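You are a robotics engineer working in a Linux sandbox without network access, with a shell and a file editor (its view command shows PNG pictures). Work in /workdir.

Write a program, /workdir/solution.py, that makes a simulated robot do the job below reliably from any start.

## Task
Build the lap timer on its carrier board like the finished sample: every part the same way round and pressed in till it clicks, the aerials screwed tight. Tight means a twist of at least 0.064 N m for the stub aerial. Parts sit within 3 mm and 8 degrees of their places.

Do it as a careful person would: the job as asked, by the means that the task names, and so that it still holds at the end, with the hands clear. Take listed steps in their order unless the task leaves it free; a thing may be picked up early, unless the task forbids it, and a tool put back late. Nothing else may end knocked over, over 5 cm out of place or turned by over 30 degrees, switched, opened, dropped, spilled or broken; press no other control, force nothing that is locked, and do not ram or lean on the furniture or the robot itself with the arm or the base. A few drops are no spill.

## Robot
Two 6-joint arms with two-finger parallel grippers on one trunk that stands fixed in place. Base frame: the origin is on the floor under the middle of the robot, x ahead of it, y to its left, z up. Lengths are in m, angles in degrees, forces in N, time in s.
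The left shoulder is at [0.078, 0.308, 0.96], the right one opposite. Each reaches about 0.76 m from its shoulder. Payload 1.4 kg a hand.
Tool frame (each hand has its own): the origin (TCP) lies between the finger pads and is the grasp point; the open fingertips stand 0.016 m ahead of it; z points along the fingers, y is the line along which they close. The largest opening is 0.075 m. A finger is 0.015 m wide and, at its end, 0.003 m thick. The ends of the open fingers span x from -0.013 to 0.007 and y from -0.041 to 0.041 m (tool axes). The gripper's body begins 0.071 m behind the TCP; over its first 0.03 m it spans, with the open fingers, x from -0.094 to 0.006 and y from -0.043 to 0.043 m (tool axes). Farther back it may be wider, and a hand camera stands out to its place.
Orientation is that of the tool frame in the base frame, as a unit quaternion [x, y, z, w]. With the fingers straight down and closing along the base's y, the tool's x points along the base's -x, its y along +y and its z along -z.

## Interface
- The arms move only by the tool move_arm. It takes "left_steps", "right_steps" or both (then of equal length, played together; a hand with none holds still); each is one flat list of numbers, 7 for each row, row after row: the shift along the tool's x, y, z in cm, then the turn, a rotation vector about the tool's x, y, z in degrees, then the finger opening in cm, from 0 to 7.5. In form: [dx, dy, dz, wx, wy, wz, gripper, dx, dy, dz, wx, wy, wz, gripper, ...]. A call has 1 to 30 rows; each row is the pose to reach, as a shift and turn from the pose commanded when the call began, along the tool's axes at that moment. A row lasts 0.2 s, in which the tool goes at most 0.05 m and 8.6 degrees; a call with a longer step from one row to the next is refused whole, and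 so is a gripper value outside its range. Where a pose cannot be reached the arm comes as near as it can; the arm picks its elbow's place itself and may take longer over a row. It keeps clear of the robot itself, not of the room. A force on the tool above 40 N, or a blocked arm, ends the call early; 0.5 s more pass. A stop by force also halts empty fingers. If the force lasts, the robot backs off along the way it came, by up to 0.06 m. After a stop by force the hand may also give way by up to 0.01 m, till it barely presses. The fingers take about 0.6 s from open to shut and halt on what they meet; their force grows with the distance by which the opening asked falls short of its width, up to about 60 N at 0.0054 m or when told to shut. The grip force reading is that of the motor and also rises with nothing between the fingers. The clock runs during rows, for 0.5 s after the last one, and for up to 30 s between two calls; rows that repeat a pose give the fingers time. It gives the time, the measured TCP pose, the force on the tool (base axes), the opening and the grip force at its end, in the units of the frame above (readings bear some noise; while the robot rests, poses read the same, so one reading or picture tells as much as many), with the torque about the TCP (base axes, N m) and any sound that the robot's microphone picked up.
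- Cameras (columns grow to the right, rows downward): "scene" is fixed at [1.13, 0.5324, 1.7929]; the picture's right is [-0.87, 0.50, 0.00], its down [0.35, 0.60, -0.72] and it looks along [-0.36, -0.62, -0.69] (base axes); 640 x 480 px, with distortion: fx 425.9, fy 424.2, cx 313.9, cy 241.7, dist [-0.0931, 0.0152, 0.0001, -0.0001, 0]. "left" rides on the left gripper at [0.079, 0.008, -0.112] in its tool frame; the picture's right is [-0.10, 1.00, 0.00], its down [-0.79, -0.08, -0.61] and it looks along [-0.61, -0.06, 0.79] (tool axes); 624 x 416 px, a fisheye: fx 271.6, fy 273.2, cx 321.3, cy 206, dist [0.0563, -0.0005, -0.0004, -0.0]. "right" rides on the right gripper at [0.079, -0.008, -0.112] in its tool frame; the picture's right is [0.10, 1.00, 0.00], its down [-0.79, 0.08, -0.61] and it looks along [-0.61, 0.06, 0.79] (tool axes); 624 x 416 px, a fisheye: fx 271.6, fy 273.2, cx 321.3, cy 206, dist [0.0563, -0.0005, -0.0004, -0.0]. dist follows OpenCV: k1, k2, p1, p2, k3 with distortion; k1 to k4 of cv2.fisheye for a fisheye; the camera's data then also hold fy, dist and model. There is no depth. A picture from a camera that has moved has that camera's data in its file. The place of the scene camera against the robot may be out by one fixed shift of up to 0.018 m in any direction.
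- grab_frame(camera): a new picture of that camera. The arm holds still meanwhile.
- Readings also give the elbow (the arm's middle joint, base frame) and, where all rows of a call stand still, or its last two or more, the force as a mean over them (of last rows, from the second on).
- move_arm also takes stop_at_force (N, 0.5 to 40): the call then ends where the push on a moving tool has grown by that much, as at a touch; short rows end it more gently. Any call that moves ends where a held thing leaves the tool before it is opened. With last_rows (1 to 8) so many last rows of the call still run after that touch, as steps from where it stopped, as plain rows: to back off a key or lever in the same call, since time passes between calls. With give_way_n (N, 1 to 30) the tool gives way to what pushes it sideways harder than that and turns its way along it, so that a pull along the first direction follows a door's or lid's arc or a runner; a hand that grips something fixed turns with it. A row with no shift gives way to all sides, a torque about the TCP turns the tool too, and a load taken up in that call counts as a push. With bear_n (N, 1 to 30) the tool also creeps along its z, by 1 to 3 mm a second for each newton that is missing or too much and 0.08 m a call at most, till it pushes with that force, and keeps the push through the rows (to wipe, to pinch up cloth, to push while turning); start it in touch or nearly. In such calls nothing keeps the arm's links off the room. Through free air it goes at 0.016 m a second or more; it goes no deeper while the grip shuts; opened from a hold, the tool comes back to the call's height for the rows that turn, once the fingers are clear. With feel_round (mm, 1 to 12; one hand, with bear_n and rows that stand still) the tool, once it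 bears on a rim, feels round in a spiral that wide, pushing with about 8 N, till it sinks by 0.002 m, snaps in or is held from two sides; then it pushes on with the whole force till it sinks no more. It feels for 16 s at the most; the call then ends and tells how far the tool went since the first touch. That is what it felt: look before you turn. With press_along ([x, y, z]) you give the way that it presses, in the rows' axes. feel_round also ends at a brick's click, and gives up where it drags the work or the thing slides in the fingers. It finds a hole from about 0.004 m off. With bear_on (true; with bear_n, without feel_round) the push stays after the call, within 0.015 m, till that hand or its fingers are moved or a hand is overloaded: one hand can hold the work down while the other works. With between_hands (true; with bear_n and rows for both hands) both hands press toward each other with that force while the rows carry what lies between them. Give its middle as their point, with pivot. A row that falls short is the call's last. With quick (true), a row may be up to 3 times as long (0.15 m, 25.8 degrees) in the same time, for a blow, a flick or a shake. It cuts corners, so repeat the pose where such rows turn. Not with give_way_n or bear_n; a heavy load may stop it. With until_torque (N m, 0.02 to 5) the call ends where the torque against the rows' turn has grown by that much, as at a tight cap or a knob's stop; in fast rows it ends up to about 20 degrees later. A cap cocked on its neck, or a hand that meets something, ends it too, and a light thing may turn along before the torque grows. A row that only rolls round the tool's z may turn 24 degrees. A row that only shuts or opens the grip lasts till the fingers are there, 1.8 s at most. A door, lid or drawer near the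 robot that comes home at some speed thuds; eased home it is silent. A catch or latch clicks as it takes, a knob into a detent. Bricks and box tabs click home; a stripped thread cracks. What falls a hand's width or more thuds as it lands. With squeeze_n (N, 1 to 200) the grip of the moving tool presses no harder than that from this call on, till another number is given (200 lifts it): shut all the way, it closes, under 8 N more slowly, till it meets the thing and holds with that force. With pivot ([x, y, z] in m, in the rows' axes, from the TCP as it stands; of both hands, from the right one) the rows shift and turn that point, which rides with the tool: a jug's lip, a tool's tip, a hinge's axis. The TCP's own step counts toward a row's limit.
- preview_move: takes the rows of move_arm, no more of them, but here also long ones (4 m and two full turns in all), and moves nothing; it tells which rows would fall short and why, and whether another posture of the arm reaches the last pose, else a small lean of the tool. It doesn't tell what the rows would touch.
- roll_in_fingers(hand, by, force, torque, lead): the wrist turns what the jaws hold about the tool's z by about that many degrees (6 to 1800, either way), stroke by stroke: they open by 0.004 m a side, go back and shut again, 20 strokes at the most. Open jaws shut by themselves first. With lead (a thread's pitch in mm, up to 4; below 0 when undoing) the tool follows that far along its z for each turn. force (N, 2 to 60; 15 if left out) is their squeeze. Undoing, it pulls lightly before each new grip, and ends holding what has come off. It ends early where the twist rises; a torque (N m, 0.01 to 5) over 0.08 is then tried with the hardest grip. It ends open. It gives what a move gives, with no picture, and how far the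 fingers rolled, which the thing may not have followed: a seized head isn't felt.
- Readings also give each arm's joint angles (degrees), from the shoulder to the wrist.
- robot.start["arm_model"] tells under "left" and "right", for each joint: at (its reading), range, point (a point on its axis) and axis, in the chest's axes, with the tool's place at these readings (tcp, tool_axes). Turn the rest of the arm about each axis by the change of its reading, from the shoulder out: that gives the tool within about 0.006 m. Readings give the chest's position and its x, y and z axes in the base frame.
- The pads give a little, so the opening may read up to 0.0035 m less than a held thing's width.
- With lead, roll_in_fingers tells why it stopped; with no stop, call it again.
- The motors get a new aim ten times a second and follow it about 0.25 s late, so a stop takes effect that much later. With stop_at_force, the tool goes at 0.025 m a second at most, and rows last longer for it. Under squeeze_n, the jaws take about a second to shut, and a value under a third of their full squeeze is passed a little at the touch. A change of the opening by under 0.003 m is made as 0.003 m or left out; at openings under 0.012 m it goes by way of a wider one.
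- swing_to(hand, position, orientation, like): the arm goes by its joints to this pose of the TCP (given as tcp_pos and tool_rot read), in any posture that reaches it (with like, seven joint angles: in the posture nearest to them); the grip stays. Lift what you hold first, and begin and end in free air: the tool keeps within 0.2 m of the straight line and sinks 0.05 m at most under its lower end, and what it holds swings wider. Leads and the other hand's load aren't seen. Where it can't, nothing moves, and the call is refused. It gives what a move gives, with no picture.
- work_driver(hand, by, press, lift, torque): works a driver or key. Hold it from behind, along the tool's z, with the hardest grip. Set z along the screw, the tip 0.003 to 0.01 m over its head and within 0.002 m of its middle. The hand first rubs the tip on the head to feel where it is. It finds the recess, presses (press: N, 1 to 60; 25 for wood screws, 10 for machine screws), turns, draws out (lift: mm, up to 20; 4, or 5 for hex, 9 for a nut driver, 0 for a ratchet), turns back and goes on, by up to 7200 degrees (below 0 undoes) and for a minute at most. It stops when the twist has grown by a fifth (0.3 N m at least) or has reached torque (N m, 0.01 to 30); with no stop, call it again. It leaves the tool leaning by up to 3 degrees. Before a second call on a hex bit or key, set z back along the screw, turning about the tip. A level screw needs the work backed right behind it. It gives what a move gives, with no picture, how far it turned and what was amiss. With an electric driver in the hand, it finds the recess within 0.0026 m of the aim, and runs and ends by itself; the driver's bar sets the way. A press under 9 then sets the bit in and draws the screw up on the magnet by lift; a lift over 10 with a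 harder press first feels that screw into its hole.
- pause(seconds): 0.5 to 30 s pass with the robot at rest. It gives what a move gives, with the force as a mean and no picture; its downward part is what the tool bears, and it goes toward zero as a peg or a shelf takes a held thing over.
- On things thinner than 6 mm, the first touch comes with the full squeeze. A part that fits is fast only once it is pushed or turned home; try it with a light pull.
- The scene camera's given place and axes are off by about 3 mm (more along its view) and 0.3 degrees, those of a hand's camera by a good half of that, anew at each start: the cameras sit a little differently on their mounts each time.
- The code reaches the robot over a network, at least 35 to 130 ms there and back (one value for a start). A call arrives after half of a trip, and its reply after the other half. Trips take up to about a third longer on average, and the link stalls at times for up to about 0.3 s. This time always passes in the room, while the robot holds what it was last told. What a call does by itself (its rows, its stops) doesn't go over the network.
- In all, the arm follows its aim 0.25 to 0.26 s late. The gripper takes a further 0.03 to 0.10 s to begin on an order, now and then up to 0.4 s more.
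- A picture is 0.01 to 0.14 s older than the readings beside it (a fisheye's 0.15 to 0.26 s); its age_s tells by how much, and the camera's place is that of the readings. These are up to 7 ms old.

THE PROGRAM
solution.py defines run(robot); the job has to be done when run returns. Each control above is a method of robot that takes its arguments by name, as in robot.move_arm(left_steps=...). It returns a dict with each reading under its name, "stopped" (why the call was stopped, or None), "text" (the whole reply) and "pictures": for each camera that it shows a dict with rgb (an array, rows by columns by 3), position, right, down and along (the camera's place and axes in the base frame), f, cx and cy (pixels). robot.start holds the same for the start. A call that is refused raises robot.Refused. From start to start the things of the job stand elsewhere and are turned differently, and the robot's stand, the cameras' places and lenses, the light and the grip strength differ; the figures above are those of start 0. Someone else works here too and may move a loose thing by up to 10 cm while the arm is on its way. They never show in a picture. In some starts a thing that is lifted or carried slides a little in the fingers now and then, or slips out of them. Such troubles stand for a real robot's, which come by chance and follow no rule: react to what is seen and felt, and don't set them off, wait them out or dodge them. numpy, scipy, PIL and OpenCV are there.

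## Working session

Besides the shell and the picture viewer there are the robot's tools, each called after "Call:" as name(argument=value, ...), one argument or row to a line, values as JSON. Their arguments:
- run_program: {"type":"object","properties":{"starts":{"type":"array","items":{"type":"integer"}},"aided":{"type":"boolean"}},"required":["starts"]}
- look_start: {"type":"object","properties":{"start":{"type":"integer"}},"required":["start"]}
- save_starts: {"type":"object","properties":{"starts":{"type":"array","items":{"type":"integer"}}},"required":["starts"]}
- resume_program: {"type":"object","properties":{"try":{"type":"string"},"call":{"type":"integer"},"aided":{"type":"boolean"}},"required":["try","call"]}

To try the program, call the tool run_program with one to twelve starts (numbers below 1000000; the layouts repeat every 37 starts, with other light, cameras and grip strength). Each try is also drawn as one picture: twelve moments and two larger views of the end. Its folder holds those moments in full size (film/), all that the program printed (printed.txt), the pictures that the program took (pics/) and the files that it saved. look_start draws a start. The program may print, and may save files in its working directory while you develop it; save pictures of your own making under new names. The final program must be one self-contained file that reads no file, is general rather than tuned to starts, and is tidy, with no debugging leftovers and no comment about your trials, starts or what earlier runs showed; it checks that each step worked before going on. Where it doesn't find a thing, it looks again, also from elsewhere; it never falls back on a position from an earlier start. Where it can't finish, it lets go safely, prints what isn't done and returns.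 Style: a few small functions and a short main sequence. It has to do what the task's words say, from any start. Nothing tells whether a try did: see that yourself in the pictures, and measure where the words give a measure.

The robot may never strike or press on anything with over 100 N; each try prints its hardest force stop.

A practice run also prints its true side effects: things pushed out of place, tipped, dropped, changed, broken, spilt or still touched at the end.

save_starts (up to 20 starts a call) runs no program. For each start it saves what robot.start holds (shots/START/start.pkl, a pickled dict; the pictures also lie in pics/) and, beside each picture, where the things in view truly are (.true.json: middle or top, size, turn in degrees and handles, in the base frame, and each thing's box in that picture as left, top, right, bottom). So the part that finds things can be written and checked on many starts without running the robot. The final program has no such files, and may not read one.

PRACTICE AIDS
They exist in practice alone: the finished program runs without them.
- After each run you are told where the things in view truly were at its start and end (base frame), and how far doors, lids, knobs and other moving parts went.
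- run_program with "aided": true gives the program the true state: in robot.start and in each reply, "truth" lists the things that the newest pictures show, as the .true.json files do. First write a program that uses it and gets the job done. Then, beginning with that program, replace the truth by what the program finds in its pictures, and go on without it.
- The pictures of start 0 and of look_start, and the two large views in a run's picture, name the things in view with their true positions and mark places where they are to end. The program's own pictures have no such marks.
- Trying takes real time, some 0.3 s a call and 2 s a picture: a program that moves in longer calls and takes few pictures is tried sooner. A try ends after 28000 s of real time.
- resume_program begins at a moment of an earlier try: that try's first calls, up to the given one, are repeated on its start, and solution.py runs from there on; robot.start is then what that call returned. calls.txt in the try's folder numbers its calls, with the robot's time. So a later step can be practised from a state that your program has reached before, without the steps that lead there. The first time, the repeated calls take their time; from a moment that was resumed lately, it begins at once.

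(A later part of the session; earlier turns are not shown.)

```bash
cd /workdir; cat src/a_geometry.py src/b_models.py
```

```text
"""Builds the lap timer on its carrier board.

Lengths are in mm and angles in degrees. Poses are 4 x 4 matrices in the carrier's frame:
x away from the robot, y to its left, z up from the top of the carrier's circuit board.
"""
from contextlib import suppress
from dataclasses import dataclass
from functools import cache, cached_property

import cv2
import numpy as np
from scipy.ndimage import map_coordinates, maximum_filter1d
from scipy.optimize import least_squares
from scipy.spatial import ConvexHull
from scipy.spatial.transform import Rotation

cv2.setNumThreads(1)
inv, norm, F32 = np.linalg.inv, np.linalg.norm, np.float32
UP = np.array([0, 0, 1.0])


class Trouble(Exception):
    """A step did not work."""


class Missing(Trouble):
    """A part is nowhere to be seen."""


# ---------------------------------------------------------------- poses and convex solids

def at(x=0.0, y=0.0, z=0.0):
    """A shift. Arrays give a stack of poses."""
    shift = np.stack(np.broadcast_arrays(x, y, z), -1)
    pose = np.tile(np.eye(4), shift.shape[:-1] + (1, 1))
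    pose[..., :3, 3] = shift
    return pose


def turn(axis, angle):
    """A turn about 'x', 'y' or 'z'. Arrays give a stack of poses."""
    a, b = {'x': (1, 2), 'y': (2, 0), 'z': (0, 1)}[axis]
    angle = np.radians(angle)
    pose = np.tile(np.eye(4), np.shape(angle) + (1, 1))
    pose[..., a, a] = pose[..., b, b] = np.cos(angle)
    pose[..., b, a] = np.sin(angle)
    pose[..., a, b] = -np.sin(angle)
    return pose


def frame(axes, origin):
    pose = at(*origin)
    pose[:3, :3] = axes
    return pose


def step(change):
    """The pose of a shift and a rotation vector."""
    return frame(Rotation.from_rotvec(change[3:], degrees=True).as_matrix(), change[:3])


def gap(a, b):
    """The shift and rotation vector that lead from pose a to pose b, in the axes of a."""
    d = inv(a) @ b
    return np.concatenate([d[..., :3, 3], Rotation.from_matrix(d[..., :3, :3]).as_rotvec(degrees=True)], -1)


def spread(*deviations, pose=np.eye(4)):
    """The inverse covariance of a body's steps, from the deviations along the axes of a pose on the body."""
    flow = gap(pose, np.array([step(d) for d in np.eye(6) * 1e-3]) @ pose).T * 1e3 / np.c_[list(deviations)]
    return flow.T @ flow


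def put(pose, points):
    return np.asarray(points) @ pose[:3, :3].T + pose[:3, 3]


def origin(pose):
    return pose[..., :3, 3]


def facing(eye, point):
    """The pose at a point whose z runs along the line of sight and whose x is level."""
    along = point - origin(eye)
    across = np.cross(along, [.01, 0, 1])
    axes = np.stack([across, np.cross(along, across), along], 1)
    return frame(axes / norm(axes, axis=0), point)


@dataclass(eq=False)
class Solid:
    """The points p with normals @ p <= offsets; each face has a colour."""
    normals: np.ndarray
    offsets: np.ndarray
    corners: np.ndarray
    colours: np.ndarray


def moved(pose, solids):
    turned = [s.normals @ pose[:3, :3].T for s in solids]
    return [Solid(n, s.offsets + n @ origin(pose), put(pose, s.corners), s.colours) for s, n in zip(solids, turned)]


def prism(outline, low, high, side, top=None, bottom=None):
    edges = np.roll(outline, -1, 0) - outline
    out = edges[:, ::-1] * [1, -1] / norm(edges, axis=1, keepdims=True)
    normals = np.r_[[[0, 0, 1], [0, 0, -1]], np.pad(out, ((0, 0), (0, 1)))]
    offsets = np.r_[high, -low, (out * outline).sum(1)]
    if np.abs(edges).max() > 30:  # long edges bulge in a fisheye picture
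        outline = np.concatenate([outline + edges * share for share in np.arange(0, 1, .1)])
    corners = np.concatenate([np.c_[outline, np.full(len(outline), z)] for z in (low, high)])
    return Solid(normals, offsets, corners, np.array([top or side, bottom or side] + [side] * len(out), F32))


def box(x, y, length, width, *rest, **colours):
    return prism(np.array([[1, 1], [-1, 1], [-1, -1], [1, -1]]) * [length / 2, width / 2] + [x, y], *rest, **colours)


def rod(x, y, diameter, *rest, sides=16, **colours):
    angles = (np.arange(sides) + .5) * 2 * np.pi / sides
    return prism(np.c_[np.cos(angles), np.sin(angles)] * diameter / 2 + [x, y], *rest, **colours)


def hull(points, colour):
    planes = np.unique(ConvexHull(points).equations.round(5), axis=0)
    return Solid(planes[:, :3], -planes[:, 3], np.array(points), np.array([colour] * len(planes), F32))


def corners(solids):
    return np.concatenate([s.corners for s in solids])


# ---------------------------------------------------------------- the carrier, the bench, the parts, the hand

BLACK, DARK, GREY, SILVER, WHITE = (28, 28, 30), (38, 36, 38), (120, 120, 120), (180, 180, 182), (195, 195, 196)
RED, GREEN, GOLD, BOARD = (190, 48, 42), (70, 180, 86), (165, 130, 52), (42, 92, 60)
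ORANGE, YELLOW, BRICK, MAROON = (204, 106, 55), (182, 150, 38), (135, 38, 30), (95, 16, 14)
PURPLE, NAVY, BLUE, STEEL = (88, 52, 135), (28, 52, 115), (66, 132, 175), (138, 136, 142)
WOOD, PINK, PLANK, SLATE = (183, 155, 106), (197, 140, 158), (173, 149, 116), (130, 130, 132)
CARRIER_HEIGHT = 771.6
BENCH = -11.6
ROWS = (-81, -27, 27, 81)


def socket(x, y, length, width, low=0.0):
    walls = [box(x + s * (length - 1.5) / 2, y, 1.5, width, low, low + 6.8, GREY, WHITE) for s in (1, -1)]
    walls += [box(x, y + s * (width - 1.5) / 2, length - 3, 1.5, low, low + 6.8, GREY, WHITE) for s in (1, -1)]
    for wall in walls:
        wall.colours[wall.normals[:, :2] @ (wall.corners.mean(0)[:2] - [x, y]) < -.5] = 74
    return walls + [box(x, y, length - 1.5, width - 1.5, low, low + .3, (45, 45, 45))]


def legend(x, y, length, width, colour=(115, 150, 132)):
    return [box(x, y, length, width, 0, .05, colour)]


def bay(x, y, length, width, spacing, far, near):
    """The two sockets of a module and the print round them."""
    solids = socket(x + spacing, y, 8.05, far + 3.6) + socket(x - spacing, y, 8.05, near + 3.6)
    for s in (1, -1):
        solids += legend(x + s * (length + 3) / 2, y, .6, width + 3, WHITE)
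        solids += legend(x, y + s * (width + 3) / 2, length + 3, .6, WHITE)
    return solids + legend(x, y, 4.5, min(width - 3, 29))


def carrier():
    solids = [box(0, 0, 140.6, 219.6, -2, 0, BOARD), box(0, 0, 146.3, 225.6, BENCH, -2, (68, 70, 84))]
    for y in ROWS:
        solids += bay(30, y, 28, 24, 10, 18, 11)
        solids += [rod(58, y, 11, 0, 5.9, GOLD, sides=6), rod(58, y, 5.5, 0, 10.8, GOLD, sides=10)]
    solids += bay(-32, 4, 48, 22, 19, 16, 10) + bay(-10, -44, 26, 40, 9, 26, 14) + bay(-10, -93, 24, 20, 8, 15, 9)
    solids += socket(58, 54, 12.6, 14.6) + socket(58, -54, 13.6, 13.6)
    for y, colour in ((-32, RED), (-61, GREEN)):
        solids += [box(-50, y, 11.8, 11.8, 0, 4.8, colour), rod(-50, y, 3.9, 0, 8.5, DARK, sides=8)]
    solids += [box(-50, -93, 12.8, 12.8, 0, 6.7, (100, 98, 108)), rod(-50, -93, 6, 0, 16, GREY, sides=10)]
    for x in (-14, -50):
        solids += [box(x, 68, 19, 72, 0, 1.8, DARK), box(x, 33.6, 19, 3.2, 0, 13.8, DARK, RED),
                   box(x, 102.4, 19, 3.2, 0, 13.8, DARK),
                   box(x, 53.2, 2.3, 9.6, 0, 1.9, RED), box(x, 53.2, 9.6, 2.3, 0, 1.9, RED)]
        solids += [box(x + a, 68 + b, 2.7, 7.6, 0, 10.8, DARK) for a in (10.9, -10.9) for b in (23.7, -23.7)]
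    solids += [rod(x, y, 6, 0, 1.5, GREY, sides=8) for x in (66, -66) for y in (105.5, -105.5)]
    for words in ((45, 54, 4, 15), (45, -54, 3.5, 19), (-62, -32, 5, 18), (-62, -61, 4.5, 19), (-64, -91, 5, 19),
                  (-66, 67, 4.5, 52)):
        solids += legend(*words)
    return solids


def module(length, width, spacing, far, near, colour, strip):
    """A module's two headers, its board and its white strip, which marks the +x end."""
    x, along, across = strip
    return [box(spacing, 0, 4.5, far, 0, 6.4, BLACK), box(-spacing, 0, 4.5, near, 0, 6.4, BLACK),
            box(0, 0, length, width, 6.4, 8, colour), box(x, 0, along, across, 6.4, 8.2, WHITE)]


@dataclass(eq=False)
class Kind:
    """A sort of part. Its origin is the middle of its underside; a cell's is its minus end."""
    name: str
    solids: list
    seats: list       # its poses on the finished board
    size: tuple
    symmetry: int     # how many turns about z look and fit alike
    holds: tuple      # heights at which it may be gripped
    floor: float      # how low the fingertips may reach on it when it goes in
    rim: float        # how far over its seat it rests when it misses
    lean: tuple       # how far it is tipped along x and y to hook an edge into its socket; below 0 if it has the hole
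    round: bool = True
    guises: tuple = ()  # what else it may look like

    @cached_property
    def bulk(self):
        """Points all through it, about its middle."""
        points = (np.indices((11, 11, 11)).reshape(3, -1).T - 5) / 11 * self.size
        inside = [((points + [0, 0, self.size[2] / 2]) @ s.normals.T <= s.offsets).all(1) for s in self.solids]
        return points[np.any(inside, 0)]


def key_cap(name, colour, y):
    """Between the fingers a cap lies in shade, and its glossy top turns dark or grey."""
    side, tops = np.multiply(colour, .75), (np.multiply(colour, .3), np.multiply(colour, .25) + 80)
    return Kind(name, [rod(0, 0, 15, 0, 11, colour), rod(0, 0, 4.4, -.1, 5, BLACK)], [at(-50, y, 4.8)], (15, 15, 11),
                24, (7,), -1, 3.7, (-5, -5), guises=[[rod(0, 0, 15, 0, 11, tuple(side), tuple(top))] for top in tops])


LOGGER_SOCKETS = socket(8, 0, 8.05, 17.7, 8.1) + socket(-8, 0, 8.05, 11.7, 8.1)
FINS = [box(-3, y * 3.53, 17.2, 1.15, 8, 16, MAROON, BRICK) for y in range(-2, 3)]
RECEIVER = Kind('video receiver', module(28, 24, 10, 18, 11, BLACK, (11.66, 3.3, 20))
                + [box(-2.05, 0, 21.3, 22.1, 8, 15, SILVER), box(4.4, 0, 5, 17, 8, 15.1, ORANGE)],
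                [at(30, y) for y in ROWS], (28, 24, 15), 1, (7.2,), .8, 6.8, (8, 4), False)
PROCESSOR = Kind('processor', module(48, 22, 19, 16, 10, BOARD, (19, 4.15, 16.4)) + LOGGER_SOCKETS
                 + [box(-20.1, 0, 6.8, 8.3, 8, 10.8, STEEL), box(.4, 0, 8.7, 8.7, 8, 9, BLACK)],
                 [at(-32, 4)], (48, 22, 14.9), 1, (7.2,), .8, 6.8, (7, 4), False)
LOGGER = Kind('logger', module(24, 22, 8, 15, 9, PURPLE, (9.3, 3.3, 18.7))
              + [box(-2.16, 0, 16.5, 20.8, 8, 13, STEEL), box(-2, 0, 11, 13.1, 8, 13.1, PURPLE)],
              [at(-32, 4, 8.1)], (24, 22, 13), 1, (7.2,), .8, 6.8, (8, 4), False)
DISPLAY = Kind('display', module(26, 40, 9, 26, 14, NAVY, (10.6, 3.1, 28.5)) + [box(-2.3, 0, 20, 38.9, 8, 14, BLACK)],
               [at(-10, -44)], (26, 40, 14), 1, (7.2,), .8, 6.8, (8, 4), False)
POWER = Kind('power module', module(24, 20, 8, 15, 9, BRICK, (9.1, 3.3, 16.6)) + FINS + [box(-3, 0, 17.2, 14, 8, 10, MAROON)],
             [at(-10, -93)], (24, 20, 16), 1, (7.2,), .8, 6.8, (8, 4), False)
BUZZER = Kind('buzzer', [box(0, 0, 10.2, 10.2, 0, 5.9, BLACK), rod(0, 0, 16, 5.9, 17, DARK), rod(0, 0, 3.3, 7, 17.1, GREY)],
              [at(58, -54)], (16, 16, 17), 4, (14,), 8.5, 6.8, (6, 6))
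FUSE = Kind('fuse', [box(0, 0, 9, 11, 0, 6.8, DARK), box(0, 0, 12, 14, 6.8, 20, YELLOW),
                     box(0, 0, 7.3, 9.6, 19, 20.1, WHITE)],
            [at(58, 54)], (12, 14, 20), 2, (15.5,), 8.5, 6.8, (6, 6), False)
CELL = Kind('cell', [rod(0, 0, 18, 0, 53.9, BLUE), rod(0, 0, 18.1, 53.9, 64.2, RED), rod(0, 0, 7, 60, 65.5, SILVER)],
            [at(x, 100.5, 10.8) @ turn('x', 90) for x in (-14, -50)], (18, 18, 65), 24, (32.5,), -1, 12, (0, 4))
AERIAL = Kind('stub aerial', [rod(0, 0, 11.4, 0, 8.15, GOLD), rod(0, 0, 5.5, -.1, 5, BLACK),
                              rod(0, 0, 13, 8.15, 47.6, DARK), rod(0, 0, 7.5, 40, 50, DARK)],
              [at(58, y, 5.9) for y in ROWS], (13, 13, 50), 24, (27, 40), 10, 4.9, (-4, -4))
STOP_CAP, START_CAP = (key_cap(*cap) for cap in (('red key cap', RED, -32), ('green key cap', GREEN, -61)))
KNOB = Kind('menu knob', [rod(0, 0, 20, 0, 16, (165, 152, 140), (152, 150, 154)), rod(0, 0, 6.5, -.1, 5, BLACK)],
            [at(-50, -93, 8)], (20, 20, 16), 24, (9,), -1, 8, (-5, -5),
            guises=[[rod(0, 0, 18.6, 15, 16, (grey, grey, grey + 6))] for grey in (40, 110, 180)])  # it mirrors
KINDS = (FUSE, BUZZER, AERIAL, RECEIVER, POWER, DISPLAY, PROCESSOR, LOGGER, CELL, KNOB, START_CAP, STOP_CAP)


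def kit_tray():
    solids = [box(-38, 234, 203, 168, 0, 10, PLANK)] + [rod(42, y, 5, 0, 16, SILVER) for y in (168, 212, 256, 300)]
    for x in (-16, -68):
        solids += [box(x, 234, 18.5, 64, 0, 12, PLANK)]
        solids += [box(x + a, 234 + b, 2.6, 8, 0, 21, PLANK) for a in (10.7, -10.7) for b in (24, -24)]
    return moved(at(z=BENCH), solids)


CARRIER = carrier()
TABLE = box(20.5, -176, 400, 1050, -32, BENCH, (90, 60, 45), WOOD)
LEDGE = box(20.5, 449, 400, 200, -50, -32, SLATE)  # the lower table at the bench's left end
MAT = [box(-77.5, -290, 128, 280, BENCH, BENCH + 6, PINK)]
TRAY = kit_tray()
SAMPLE = moved(at(97.4, -300.2, -1.5), CARRIER + [s for k in KINDS for seat in k.seats for s in moved(seat, k.solids)])
SIGN = [rod(168, -143, 72, BENCH, 2, DARK), box(170, -143, 30, 110, BENCH, 130, DARK)]
SCALE, DRONE = box(180, 250, 172, 152, BENCH, 8, DARK), box(200, -520, 190, 170, BENCH, 90, DARK)
BIN = box(60, 450, 394, 146, -32, -2, DARK)
FIXTURES = SAMPLE + SIGN + [SCALE, DRONE, BIN]

# Cross-sections of a finger from tip to root: tool z, front x, back x, thickness.
FINGER = np.array([(16, 5, -6, 3), (-13, 6.6, -30.7, 7), (-38, 7, -55, 17), (-48, 7, -95, 23), (-71, 7, -95, 24)])


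def finger_rings(opening, side):
    return np.array([[(x, side * (opening / 2 + y), z) for x, y in ((front, .4), (front, t), (back, t), (back, .5))]
                     for z, front, back, t in FINGER])


def hand_solids(opening):
    rings = [finger_rings(opening, side) for side in (1, -1)]
    pieces = [hull(np.r_[r[i], r[i + 1]], DARK) for i in range(len(FINGER) - 1) for r in rings]
    return pieces + [box(-44, 0, 100, 86, -101, -69, DARK)]
```

```bash
cd /workdir; cat src/h_job.py
```

```text
# ---------------------------------------------------------------- taking parts and fitting them

SQUEEZE = 60
TOUCH, BEAR, DRAG = 2.5, 6, 4.2  # N: to rest a part on its socket, to keep it down, to slide it
SHORT = 2.5  # how far short of its socket a part is set down before it is slid there
DITHER = (0, 1, -1, 0)  # try by try: what the camera judges least well is varied
THREAD, TIGHT = 1460, .09  # the turn that runs an aerial down to its stop, and the twist in N m that proves it tight


class Hold:
    """A part on its way in a hand."""

    def __init__(self, bench, arm, part, grasp):
        self.bench, self.arm, self.part, self.grasp = bench, arm, part, grasp
        self.kind, self.planned, self.home = part.kind, grasp.pose, part.pose
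        self.drift = np.eye(4)  # from the pictures' frame to that of the arm's readings

    def reach(self):
        """Brings the open fingers round the part, by a last look from just over it."""
        arm, part, grasp = self.arm, self.part, self.grasp
        self.bench.rig.use(arm)
        arm.opening = grasp.width + PLAY
        arm.hover(at(z=26) @ part.pose @ grasp.pose)
        view = self.bench.look(arm)
        if self.bench.refine(view, part, 10) < .4:
            if not self.bench.failures_at(part):
                raise Trouble('the %s does not lie as it did' % self.kind.name)
            part.pose = self.home  # it was found here twice, and just shows badly from this side
        self.planned = grasp.pose = turn('z', -gap(self.home, part.pose)[5] * self.kind.round) @ grasp.pose
        hand = arm.pose @ inv(view.tool) @ part.pose @ grasp.pose
        miss = arm.lower(hand, 26)
        if 2 < np.abs(miss).max() < 5:
            miss = arm.lower(hand, 26)
        if np.abs(miss).max() > 5:
            raise Trouble('the hand did not get down to the %s' % self.kind.name)
        grasp.pose = grasp.pose @ at(*-(miss @ hand[:3, :3]) * [1, 0, 1])

    def take(self):
        self.reach()
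        self.arm.grip(0, squeeze_n=SQUEEZE)
        self.check_grip()
        if not self.comes_free():
            raise Trouble('the %s does not come up' % self.kind.name)
        self.bench.loose.remove(self.part)
        self.arm.load, self.bench.rig.heard = put(inv(self.grasp.pose), corners(self.kind.solids)), ''
        self.arm.lift(22)
        self.sight(depth_trust=.5, spin_trust=self.kind is BUZZER)

    def drag(self, way):
        """Drags the part along a level way with the shut fingertips on its top."""
        self.reach()
        hand, tip = self.arm.pose, put(self.arm.pose, [0, 0, FINGER[0, 0]])
        force = DRAG * (way / norm(way) / 3 - UP)
        commands = [self.arm.pushing(at(*shift) @ hand, tip + shift, force) for shift in np.linspace(0 * way, way, 5)]
        self.arm.sweep([*commands, self.arm.solve(at(*way) @ hand)], [3] + [5] * 4 + [3])
        self.part.pose = at(*way) @ self.part.pose

    def check_grip(self):
        if not -3.6 < self.arm.width - self.grasp.width < 1.5:
            raise Trouble('the hand does not hold the %s squarely' % self.kind.name)

    def comes_free(self):
        """Eases off and pulls lightly. Tells whether the hand rose."""
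        self.arm.play(self.arm.joints, 10, rest=0)
        start = self.arm.pose
        self.arm.go(at(z=13) @ start, stride=6, rest=0)
        return self.arm.pose[2, 3] - start[2, 3] > 4

    def find(self, view):
        """Fits the part in the fingers to a picture; more freely if it seems to have slid."""
        expected, pads = view.tool @ inv(self.grasp.pose), self.grasp.pose @ at(z=12)
        self.part.pose = expected
        match, seen = self.bench.locate(view, self.part, expected, spread(2, .7, 2, 1, 3, 1, pose=pads), 6)
        hard_to_see = self.kind is START_CAP and view.information is not None  # green on green
        for tilt in (0, 12, -12) if match < .6 and not hard_to_see else ():
            self.part.pose = guess = expected @ pads @ turn('y', tilt) @ inv(pads)
            other = self.bench.locate(view, self.part, guess, spread(5, .7, 5, 1, 8, 1, pose=pads), 18)
            match, seen = other if other[0] > max(match + .1, .5) else (match, seen)
        return match, seen

    def sight(self, resting=None, depth_trust=.15, spin_trust=0):
        """Measures the part in the fingers. Gives how the arm's readings stand against the picture.

        A picture tells little of the part's distance; the height of the pose in which it is resting tells more.
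        """
        arm, part = self.arm, self.part
        self.check_grip()
        part.pose = arm.pose @ inv(self.grasp.pose)
        view = self.bench.look(arm, [part])
        expected, (match, seen) = view.tool @ inv(self.grasp.pose), self.find(view)
        if match < .25:
            raise Trouble('the %s has shifted in the fingers' % self.kind.name)
        spin = gap(expected, seen)[5] * (self.kind is BUZZER)
        axes = facing(view.camera, put(expected, [0, 0, self.kind.size[2] / 2]))
        change = gap(axes, seen @ turn('z', -spin) @ inv(expected) @ axes)
        change *= np.where(abs(change) > 5, 1, [1, 1, depth_trust, .5, .5, .5])
        change[2:] *= np.clip((match - .3) / .3, 0, 1)
        if resting is not None and view.information is not None:
            height = np.clip(resting[2, 3], seen[2, 3] - 1.3, seen[2, 3] + 1.8)
            too_low = height - (axes @ step(change) @ inv(axes) @ expected)[2, 3]
            change[2] += too_low * (abs(too_low) < 4) * axes[2, 2] / (axes[2, 2] ** 2 + .06)
        part.pose = axes @ step(change) @ inv(axes) @ expected @ turn('z', spin * spin_trust)
        self.grasp.pose, self.planned = inv(part.pose) @ view.tool, turn('z', -spin * spin_trust) @ self.planned
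        return arm.pose @ inv(view.tool)

    def rough_grasp(self):
        """The grasp to plan with: the planned one unless the part lies quite otherwise in the fingers."""
        return self.planned if norm(gap(self.planned, self.grasp.pose) / [4, 4, 4, 8, 8, 8]) < 1 else self.grasp.pose

    def hand(self, pose):
        return self.drift @ pose @ self.grasp.pose

    def let_go(self):
        self.arm.grip(self.arm.opening or min(self.arm.width + PLAY, 75))
        self.arm.load = np.zeros((0, 3))
        self.arm.lift(20, 10)
        self.arm.rise()

    def set_down(self, planner):
        """Lays the part on the best free spot, or else back where it was."""
        pose = planner.best_stage(self.arm, self.rough_grasp(), self.grasp.width)
        if pose is None:
            self.grasp.pose, pose = self.planned, planner.best_stage(self.arm, self.planned, self.grasp.width)
        self.drift, self.part.pose = np.eye(4), self.home if pose is None else pose
        self.arm.hover(at(z=9) @ self.hand(self.part.pose))
        self.arm.lower(at(z=-5) @ self.hand(self.part.pose), 16, True)
        self.let_go()
        self.bench.loose.append(self.part)

    def abandon(self, planner):
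        """Frees the hand after a mishap, and notes where to look for the part."""
        arm, part = self.arm, self.part
        if part not in self.bench.loose:
            for _ in range(3):
                with suppress(Trouble):
                    if arm.width > 3 and self.comes_free():
                        return self.set_down(planner)
            tips = put(arm.pose, [0, 0, 12])
            part.pose = at(*tips[:2], max(height_at(self.bench.ground, tips), BENCH)) @ rests(self.kind)[0]
            self.bench.loose.append(part)
        self.let_go()


class Fitting:
    """A held part's way into its seat. The soft arm is steered by the forces that it is to put on the part's foot."""

    def __init__(self, hold, seat, terrain):
        self.hold, self.arm, self.kind, self.seat, self.terrain = hold, hold.arm, hold.kind, seat, terrain
        self.hollow, self.twist = min(self.kind.lean) < 0, 0
        points = corners(moved(seat, self.kind.solids))
        foot = points[points[:, 2] < points[:, 2].min() + .2]
        self.centre = (foot.min(0) + foot.max(0)) / 2
        self.foot = (foot - self.centre) * (.3 if self.hollow else 1)
        self.across = facing(seat @ hold.grasp.pose @ self.arm.mount(self.arm.errors), self.centre)[:3, 0]
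        self.away = np.cross(UP, self.across)

    def pose(self, shift=0, lean=np.zeros(3), twist=0.0):
        """The part at the socket's mouth, leant along a level vector so that its lowest edge is at the rim."""
        attitude = step(np.r_[0, 0, 0, np.cross(UP, lean)]) @ turn('z', twist + self.twist)
        place = self.centre + shift + UP * (self.kind.rim - put(attitude, self.foot)[:, 2].min())
        return self.hold.bench.carrier @ at(*place) @ attitude @ at(*-self.centre) @ self.seat

    def pushing(self, pose, force):
        return self.arm.pushing(self.hold.hand(pose), put(self.hold.drift @ pose @ inv(self.seat), self.centre), force)

    def offset(self, pose):
        """How far a pose of the part is beside its seat, over it and tilted."""
        change = gap(self.hold.bench.carrier @ at(*self.centre), pose @ inv(self.seat) @ at(*self.centre))
        return np.array([norm(change[:2]), change[2], norm(change[3:5])])

    def sits(self, pose):
        """Tells whether the part is in its socket or on its stud, if only just."""
        return (self.offset(pose) < [5, self.kind.rim * .7, 8]).all()

    def clicked(self):
        return 'snap' in self.arm.rig.heard or 'click' in self.arm.rig.heard

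    def hindrance(self, poses):
        """What speaks against the hand's poses with the part in these."""
        hands = np.array(poses) @ self.hold.grasp.pose
        return self.terrain.cost(hands, self.hold.grasp.width).clip(0, 80) + (6 - self.arm.slack(hands)).clip(0) ** 2

    def ways_in(self):
        """The pairs of level ways along which the part can be slid into its socket, the best first."""
        signs = [np.c_[[a, b]] for a in (1, -1) for b in (1, -1)]
        pairs = [sign * self.away for sign in signs[::3]] if self.hollow else [sign * np.eye(3)[:2] for sign in signs]
        pairs = [ways * np.c_[np.not_equal(self.kind.lean, 0)] for ways in pairs]
        costs = self.hindrance([self.pose(-SHORT * ways.sum(0), self.kind.lean @ ways) for ways in pairs])
        return [pairs[i] for i in np.argsort(costs) if costs[i] < costs.min() + 8]

    def gauge(self, ways):
        """Takes the part's measure over the socket and, resting on the rim, beside it."""
        hold, aside = self.hold, self.across * np.copysign(SHORT, self.across @ ways.sum(0))
        self.arm.hover(at(z=5) @ hold.hand(self.pose(aside, self.kind.lean @ ways)))
        hold.drift = hold.sight()
        if self.hindrance([self.pose(-UP * self.kind.rim / 2)])[0] >= 80:
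            raise Trouble('the %s cannot go in as it is held' % self.kind.name)
        if self.kind is not CELL:
            beside = self.pose(aside, self.kind.lean @ ways)
            self.arm.lower(hold.hand(beside), 8, True)
            self.arm.play(self.pushing(beside, -TOUCH * UP), 4)
            hold.sight(beside)
            self.arm.play(self.arm.joints, 10, rest=0)
            self.arm.go(at(z=6) @ self.arm.pose, stride=6, rest=0)

    def hook(self, ways, aim):
        """Sets the dipped edge into the socket, slides it to one wall and along that to the next, and rights the part."""
        short, lean, along_wall = ways * (1 if self.hollow else SHORT), self.kind.lean @ ways, ways[1] + ways[0] / 3
        moves = [(self.pose(aim - short.sum(0), lean), 0), (self.pose(aim - short[1], lean), ways[0]),
                 (self.pose(aim, lean), along_wall / norm(along_wall))]
        wiggle = 4 if self.kind is BUZZER else 1.5
        moves += [(self.pose(aim, lean * share, twist * wiggle), ways.sum(0) * share / 4)
                  for share, twist in ((.7, 0), (.35, 0), (0, 1), (0, -1), (0, 0))]
        self.arm.lower(self.hold.hand(moves[0][0]), 8, True)
        self.arm.sweep([self.pushing(pose, DRAG * way - BEAR * UP) for pose, way in moves], (6, 6, 6, 3, 2, 2, 3, 2))

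    def enter(self, attempt):
        """Brings the part into the mouth of its socket, each time in another way."""
        pairs, self.twist = self.ways_in(), 4 * DITHER[attempt] * (self.kind is BUZZER)
        ways = pairs[attempt % len(pairs)]
        self.gauge(ways)
        self.hook(ways, self.away * (.8 * self.hollow + 1.8 * DITHER[attempt] * np.sign(ways.sum(0) @ self.away)))

    def press(self, force, rocking):
        """Presses ever harder, rocking the part by so many degrees, and eases off. Tells whether it has clicked."""
        home, count = -UP * self.kind.rim, 20 if rocking else 9
        leans = turn('z', np.arange(count) * 36)[:, :3, 0] * rocking
        forces = np.linspace(BEAR + 2 * rocking, force, count)
        commands = [self.pushing(self.pose(home, lean), -push * UP) for lean, push in zip(leans, forces)]
        self.arm.sweep([*commands, self.pushing(self.pose(home), 0 * UP)], [2] + [1] * (count - 1) + [6])
        return self.clicked()

    def plug(self):
        """Presses the part in. Tells whether it clicked; if not, it sits in its socket."""
        hold = self.hold
        for attempt in range(len(DITHER)):
            self.enter(attempt)
            beside, over, _ = self.offset(inv(hold.drift) @ self.arm.pose @ inv(hold.grasp.pose))
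            if beside < 5 and over < self.kind.rim + 1.5 and (self.press(21, 0) or self.press(28, 3)):
                return True
            hold.sight(depth_trust=.6)
            if self.sits(hold.part.pose) or not hold.comes_free():
                return self.clicked()
        raise Trouble('the %s did not go into its socket' % self.kind.name)

    def start_thread(self):
        """Sets the aerial on its stud and gives it a first turn."""
        hold = self.hold
        for attempt in range(len(DITHER)):
            self.enter(attempt)
            hold.drift = hold.sight()
            if self.sits(hold.part.pose):
                costs = self.hindrance([self.pose(-UP * 3, twist=-angle) for angle in range(30, 140, 5)])
                self.stroke(25 + 5 * np.argmax(np.r_[costs, np.inf] > 14), 4, squeeze_n=22)
                return False
            hold.comes_free()
        raise Trouble('the aerial did not go onto its stud')

    def stroke(self, angle, force, **options):
        """Turns the aerial clockwise while bearing on it, and eases off. Leads the carrier back if it has crept."""
        arm, start, shares = self.arm, self.arm.pose, np.linspace(0, 1, 13)
        stud = put(self.hold.drift @ self.hold.bench.carrier, self.centre)
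        homeward = np.clip((self.centre - stud) * [.3, .3, 0], -2, 2)
        hands = at(*np.outer(homeward, shares)) @ at(*stud) @ turn('z', -angle * shares) @ at(*-stud) @ start
        arm.follow(np.array([arm.pushing(hand, stud, -force * UP) for hand in hands]), rest=0, **options)
        if not arm.stopped:
            arm.play(arm.solve(hands[-1]), 30, rest=0)
        self.hold.part.turned -= gap(np.eye(4), arm.pose @ inv(start))[5]


class Fastening(Fitting):
    """The work on a part that sits on its seat and is not yet fast."""

    def sight_carrier(self):
        view = self.hold.bench.look(self.arm)
        if view.information is not None:
            self.hold.drift = self.arm.pose @ inv(view.tool)
        return view.information is not None

    def hand(self, twist=0):
        return self.hold.hand(self.pose(-UP * self.kind.rim / 2, twist=twist))

    def approach(self, opening):
        arm = self.arm
        arm.rig.use(arm)
        arm.opening, arm.rig.heard = opening, ''
        arm.hover(at(z=26) @ self.hand())
        if not self.sight_carrier():
            raise Trouble('the carrier does not show from over the %s' % self.kind.name)
        arm.lower(self.hand(), 26, True)

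    def push_home(self):
        """Presses on the part's top with the shut fingertips. Tells whether it clicked."""
        hand = fingertips(frame((self.seat @ self.hold.grasp.pose)[:3, :3], (0, 0, 0)))
        self.hold.grasp.pose = inv(self.seat) @ at(*self.centre[:2], corners(self.hold.part.solids)[:, 2].max()) @ hand
        self.approach(0)
        return self.press(30, 0)

    def screw(self, angle):
        """Screws the aerial on, stroke by stroke. Tells whether it stood the twist that makes it tight."""
        arm, part, opening = self.arm, self.hold.part, self.hold.grasp.width + PLAY + 3
        self.approach(opening)
        for _ in range(int(max(THREAD - part.turned, 0) + 720) // angle):
            before, down = part.turned, part.turned > THREAD
            arm.grip(0, squeeze_n=40 if down else 22, rest=0)
            self.hold.check_grip()
            self.sight_carrier()
            self.stroke(angle, 1 if down else 4, **dict(swing=4, until_torque=TIGHT) if down else {})
            if arm.stopped and not (down and 'torque' in arm.stopped):
                return False
            if arm.stopped and part.turned - before < 25:  # later in a stroke the joints' friction may stop it
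                return True
            arm.grip(opening, rest=0)
            arm.follow(arm.solve(np.array([self.hand(twist) for twist in np.linspace(-angle, 0, 13)])), rest=0)
        return False

    def review(self):
        """Looks whether the part still sits on its seat. If not, it counts as loose again."""
        bench, part = self.hold.bench, self.hold.part
        view = bench.look_at(self.arm, put(bench.carrier, part.middle), 170, 3)
        seen = Part(self.kind, self.pose(-UP * self.kind.rim / 2))
        bench.fitted.remove(part)
        match, seen.pose = bench.locate(view, seen, seen.pose, spread(1.5, 1.5, 3, 5, 5, 5), 8)
        if match > .4 and self.sits(seen.pose):
            bench.fitted.append(part)
        else:
            bench.loose.append(seen)
        bench.update()


# ---------------------------------------------------------------- the job

# Parts at the back come first, while the hand still has room there.
ORDER = [(FUSE, 0), (BUZZER, 0), *[(kind, row) for kind in (AERIAL, RECEIVER) for row in (1, 2, 0, 3)],
         *[(kind, 0) for kind in (POWER, DISPLAY, PROCESSOR, LOGGER, CELL)], (CELL, 1), (START_CAP, 0), (STOP_CAP, 0), (KNOB, 0)]
PATIENCE = 6500  # seconds after which nothing new is begun


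def choose(bench, kind, seat):
    """The loose part of this kind that is easiest to bring to the seat, and the arm to look at it with."""
    plans = [(part, *Planner(bench, kind, seat, [part]).first_step(part)) for part in bench.loose_of(kind)]
    part, arm, grasp, _ = min(plans, key=lambda plan: min(plan[2].cost, 200) - 8 * min(plan[0].quality, .6))
    return part, arm if grasp.cost < np.inf else bench.rig.arm_near(part.middle)


def in_the_way(bench, part, seat, cost):
    """A loose part that has to be cleared away before this one can go to the seat, if any."""
    for other in bench.loose:
        from_part, from_seat = (norm((other.middle - point)[:2]) for point in (part.middle, origin(seat)))
        if other is not part and (from_seat < 25 or cost > BLOCKED and min(from_part, from_seat) < 80):
            if from_seat < 25 or Planner(bench, part.kind, seat, [part, other]).first_step(part)[1].cost < cost - 15:
                return other


def drag_clear(bench, planner, part, cost):
    """Drags a part aside if that makes it much easier to take than it is at this cost. Tells whether it did."""
    way, onward = planner.best_way(part) if cost > AWKWARD else (None, 0)
    if onward + AWKWARD >= cost:
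        return False
    arm, grasp = planner.best_drag(part, way)
    hold = Hold(bench, arm, part, grasp)
    try:
        hold.drag(way)
    finally:
        hold.let_go()
    return True


def carry(bench, planner, part, seat, may_drag):
    """Takes a part and fits it or lays it down on its way. Tells whether it is fast on its seat now."""
    arm, grasp, fits = planner.first_step(part)
    if (may_drag or grasp.cost == np.inf) and drag_clear(bench, planner, part, grasp.cost + 10 * bench.failures_at(part) ** 2):
        raise Trouble('the %s lay badly and was dragged aside' % part.kind.name)
    hold, hand = Hold(bench, arm, part, grasp), part.pose @ grasp.pose
    try:
        hold.take()
        twin = planner.best_seat(arm, hold.rough_grasp(), grasp.width) if fits else None
        if twin is None:
            hold.set_down(planner)
            return False
        fitting, hand = Fitting(hold, seat @ twin, planner.at_seat), seat @ twin @ grasp.pose
        fast = fitting.start_thread() if part.kind is AERIAL else fitting.plug()
    except Exception:
        bench.failures.append(hand)
        hold.abandon(planner)
        raise
    bench.fitted.append(Part(part.kind, seat @ twin, fast, part.turned))
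    bench.update()
    hold.let_go()
    bench.fitted[-1].quality = fast = fast or part.kind is not AERIAL and fitting.clicked()
    return fast


def fasten(bench, part):
    """Screws on or pushes home a part that sits on its seat. Tells whether it is fast now."""
    planner = Planner(bench, part.kind, bench.carrier @ part.pose, [])
    arm, grasp, angle = planner.best_swing()
    work, hand = Fastening(Hold(bench, arm, part, grasp), part.pose, planner.at_seat), planner.seat @ grasp.pose
    try:
        part.quality = work.screw(max(angle, 15)) if part.kind is AERIAL else work.push_home()
    finally:
        work.hold.let_go()
        if not part.quality:
            bench.failures.append(hand)
            work.review()
    return part.quality


def advance(bench, kind, seat, angle):
    """Makes one move toward filling a seat. Tells whether a part is fast on it now."""
    for part in bench.fitted:
        if np.allclose(origin(part.pose), origin(seat)):
            return part.quality or fasten(bench, part)
    if not bench.loose_of(kind):
        bench.search(kind, angle)
    part = bench.spot(*choose(bench, kind, bench.carrier @ seat), angle)
    planner = Planner(bench, kind, bench.carrier @ seat, [part])
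    arm, grasp, _ = planner.first_step(part)
    other = in_the_way(bench, part, planner.seat, grasp.cost)
    if other:
        part, reserved = bench.spot(other, bench.rig.arm_near(other.middle), angle), grow(height_map(part.solids), 70) > -100
        planner = Planner(bench, part.kind, None, [part], reserved)
    return carry(bench, planner, part, seat, angle % 3 != 2)


def install(bench, kind, seat, angle):
    """Fills a seat, looking from another side after each mishap. Tells whether that worked."""
    for _ in range(14):
        if bench.rig.time > PATIENCE:
            break
        try:
            if advance(bench, kind, seat, angle):
                return True
        except Missing as trouble:
            print(trouble)
            break
        except Exception as trouble:
            print(trouble)
            angle += 1
    return False


def run(robot):
    bench, todo = Bench(Rig(robot)), list(ORDER)
    try:
        for arm in bench.rig.arms:
            bench.rig.calibrate(arm)
            bench.survey(arm)
        for angle in range(3):
            bench.missed.clear()
            for kind, row in list(todo):
                if (kind is not LOGGER or (PROCESSOR, 0) not in todo) and install(bench, kind, kind.seats[row], angle):
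                    todo.remove((kind, row))
        for arm in bench.rig.arms:
            arm.park()
    except Trouble as trouble:
        print(trouble)
    print('Not done: ' + ', '.join(kind.name for kind, _ in todo) if todo else 'The lap timer is built.')
```

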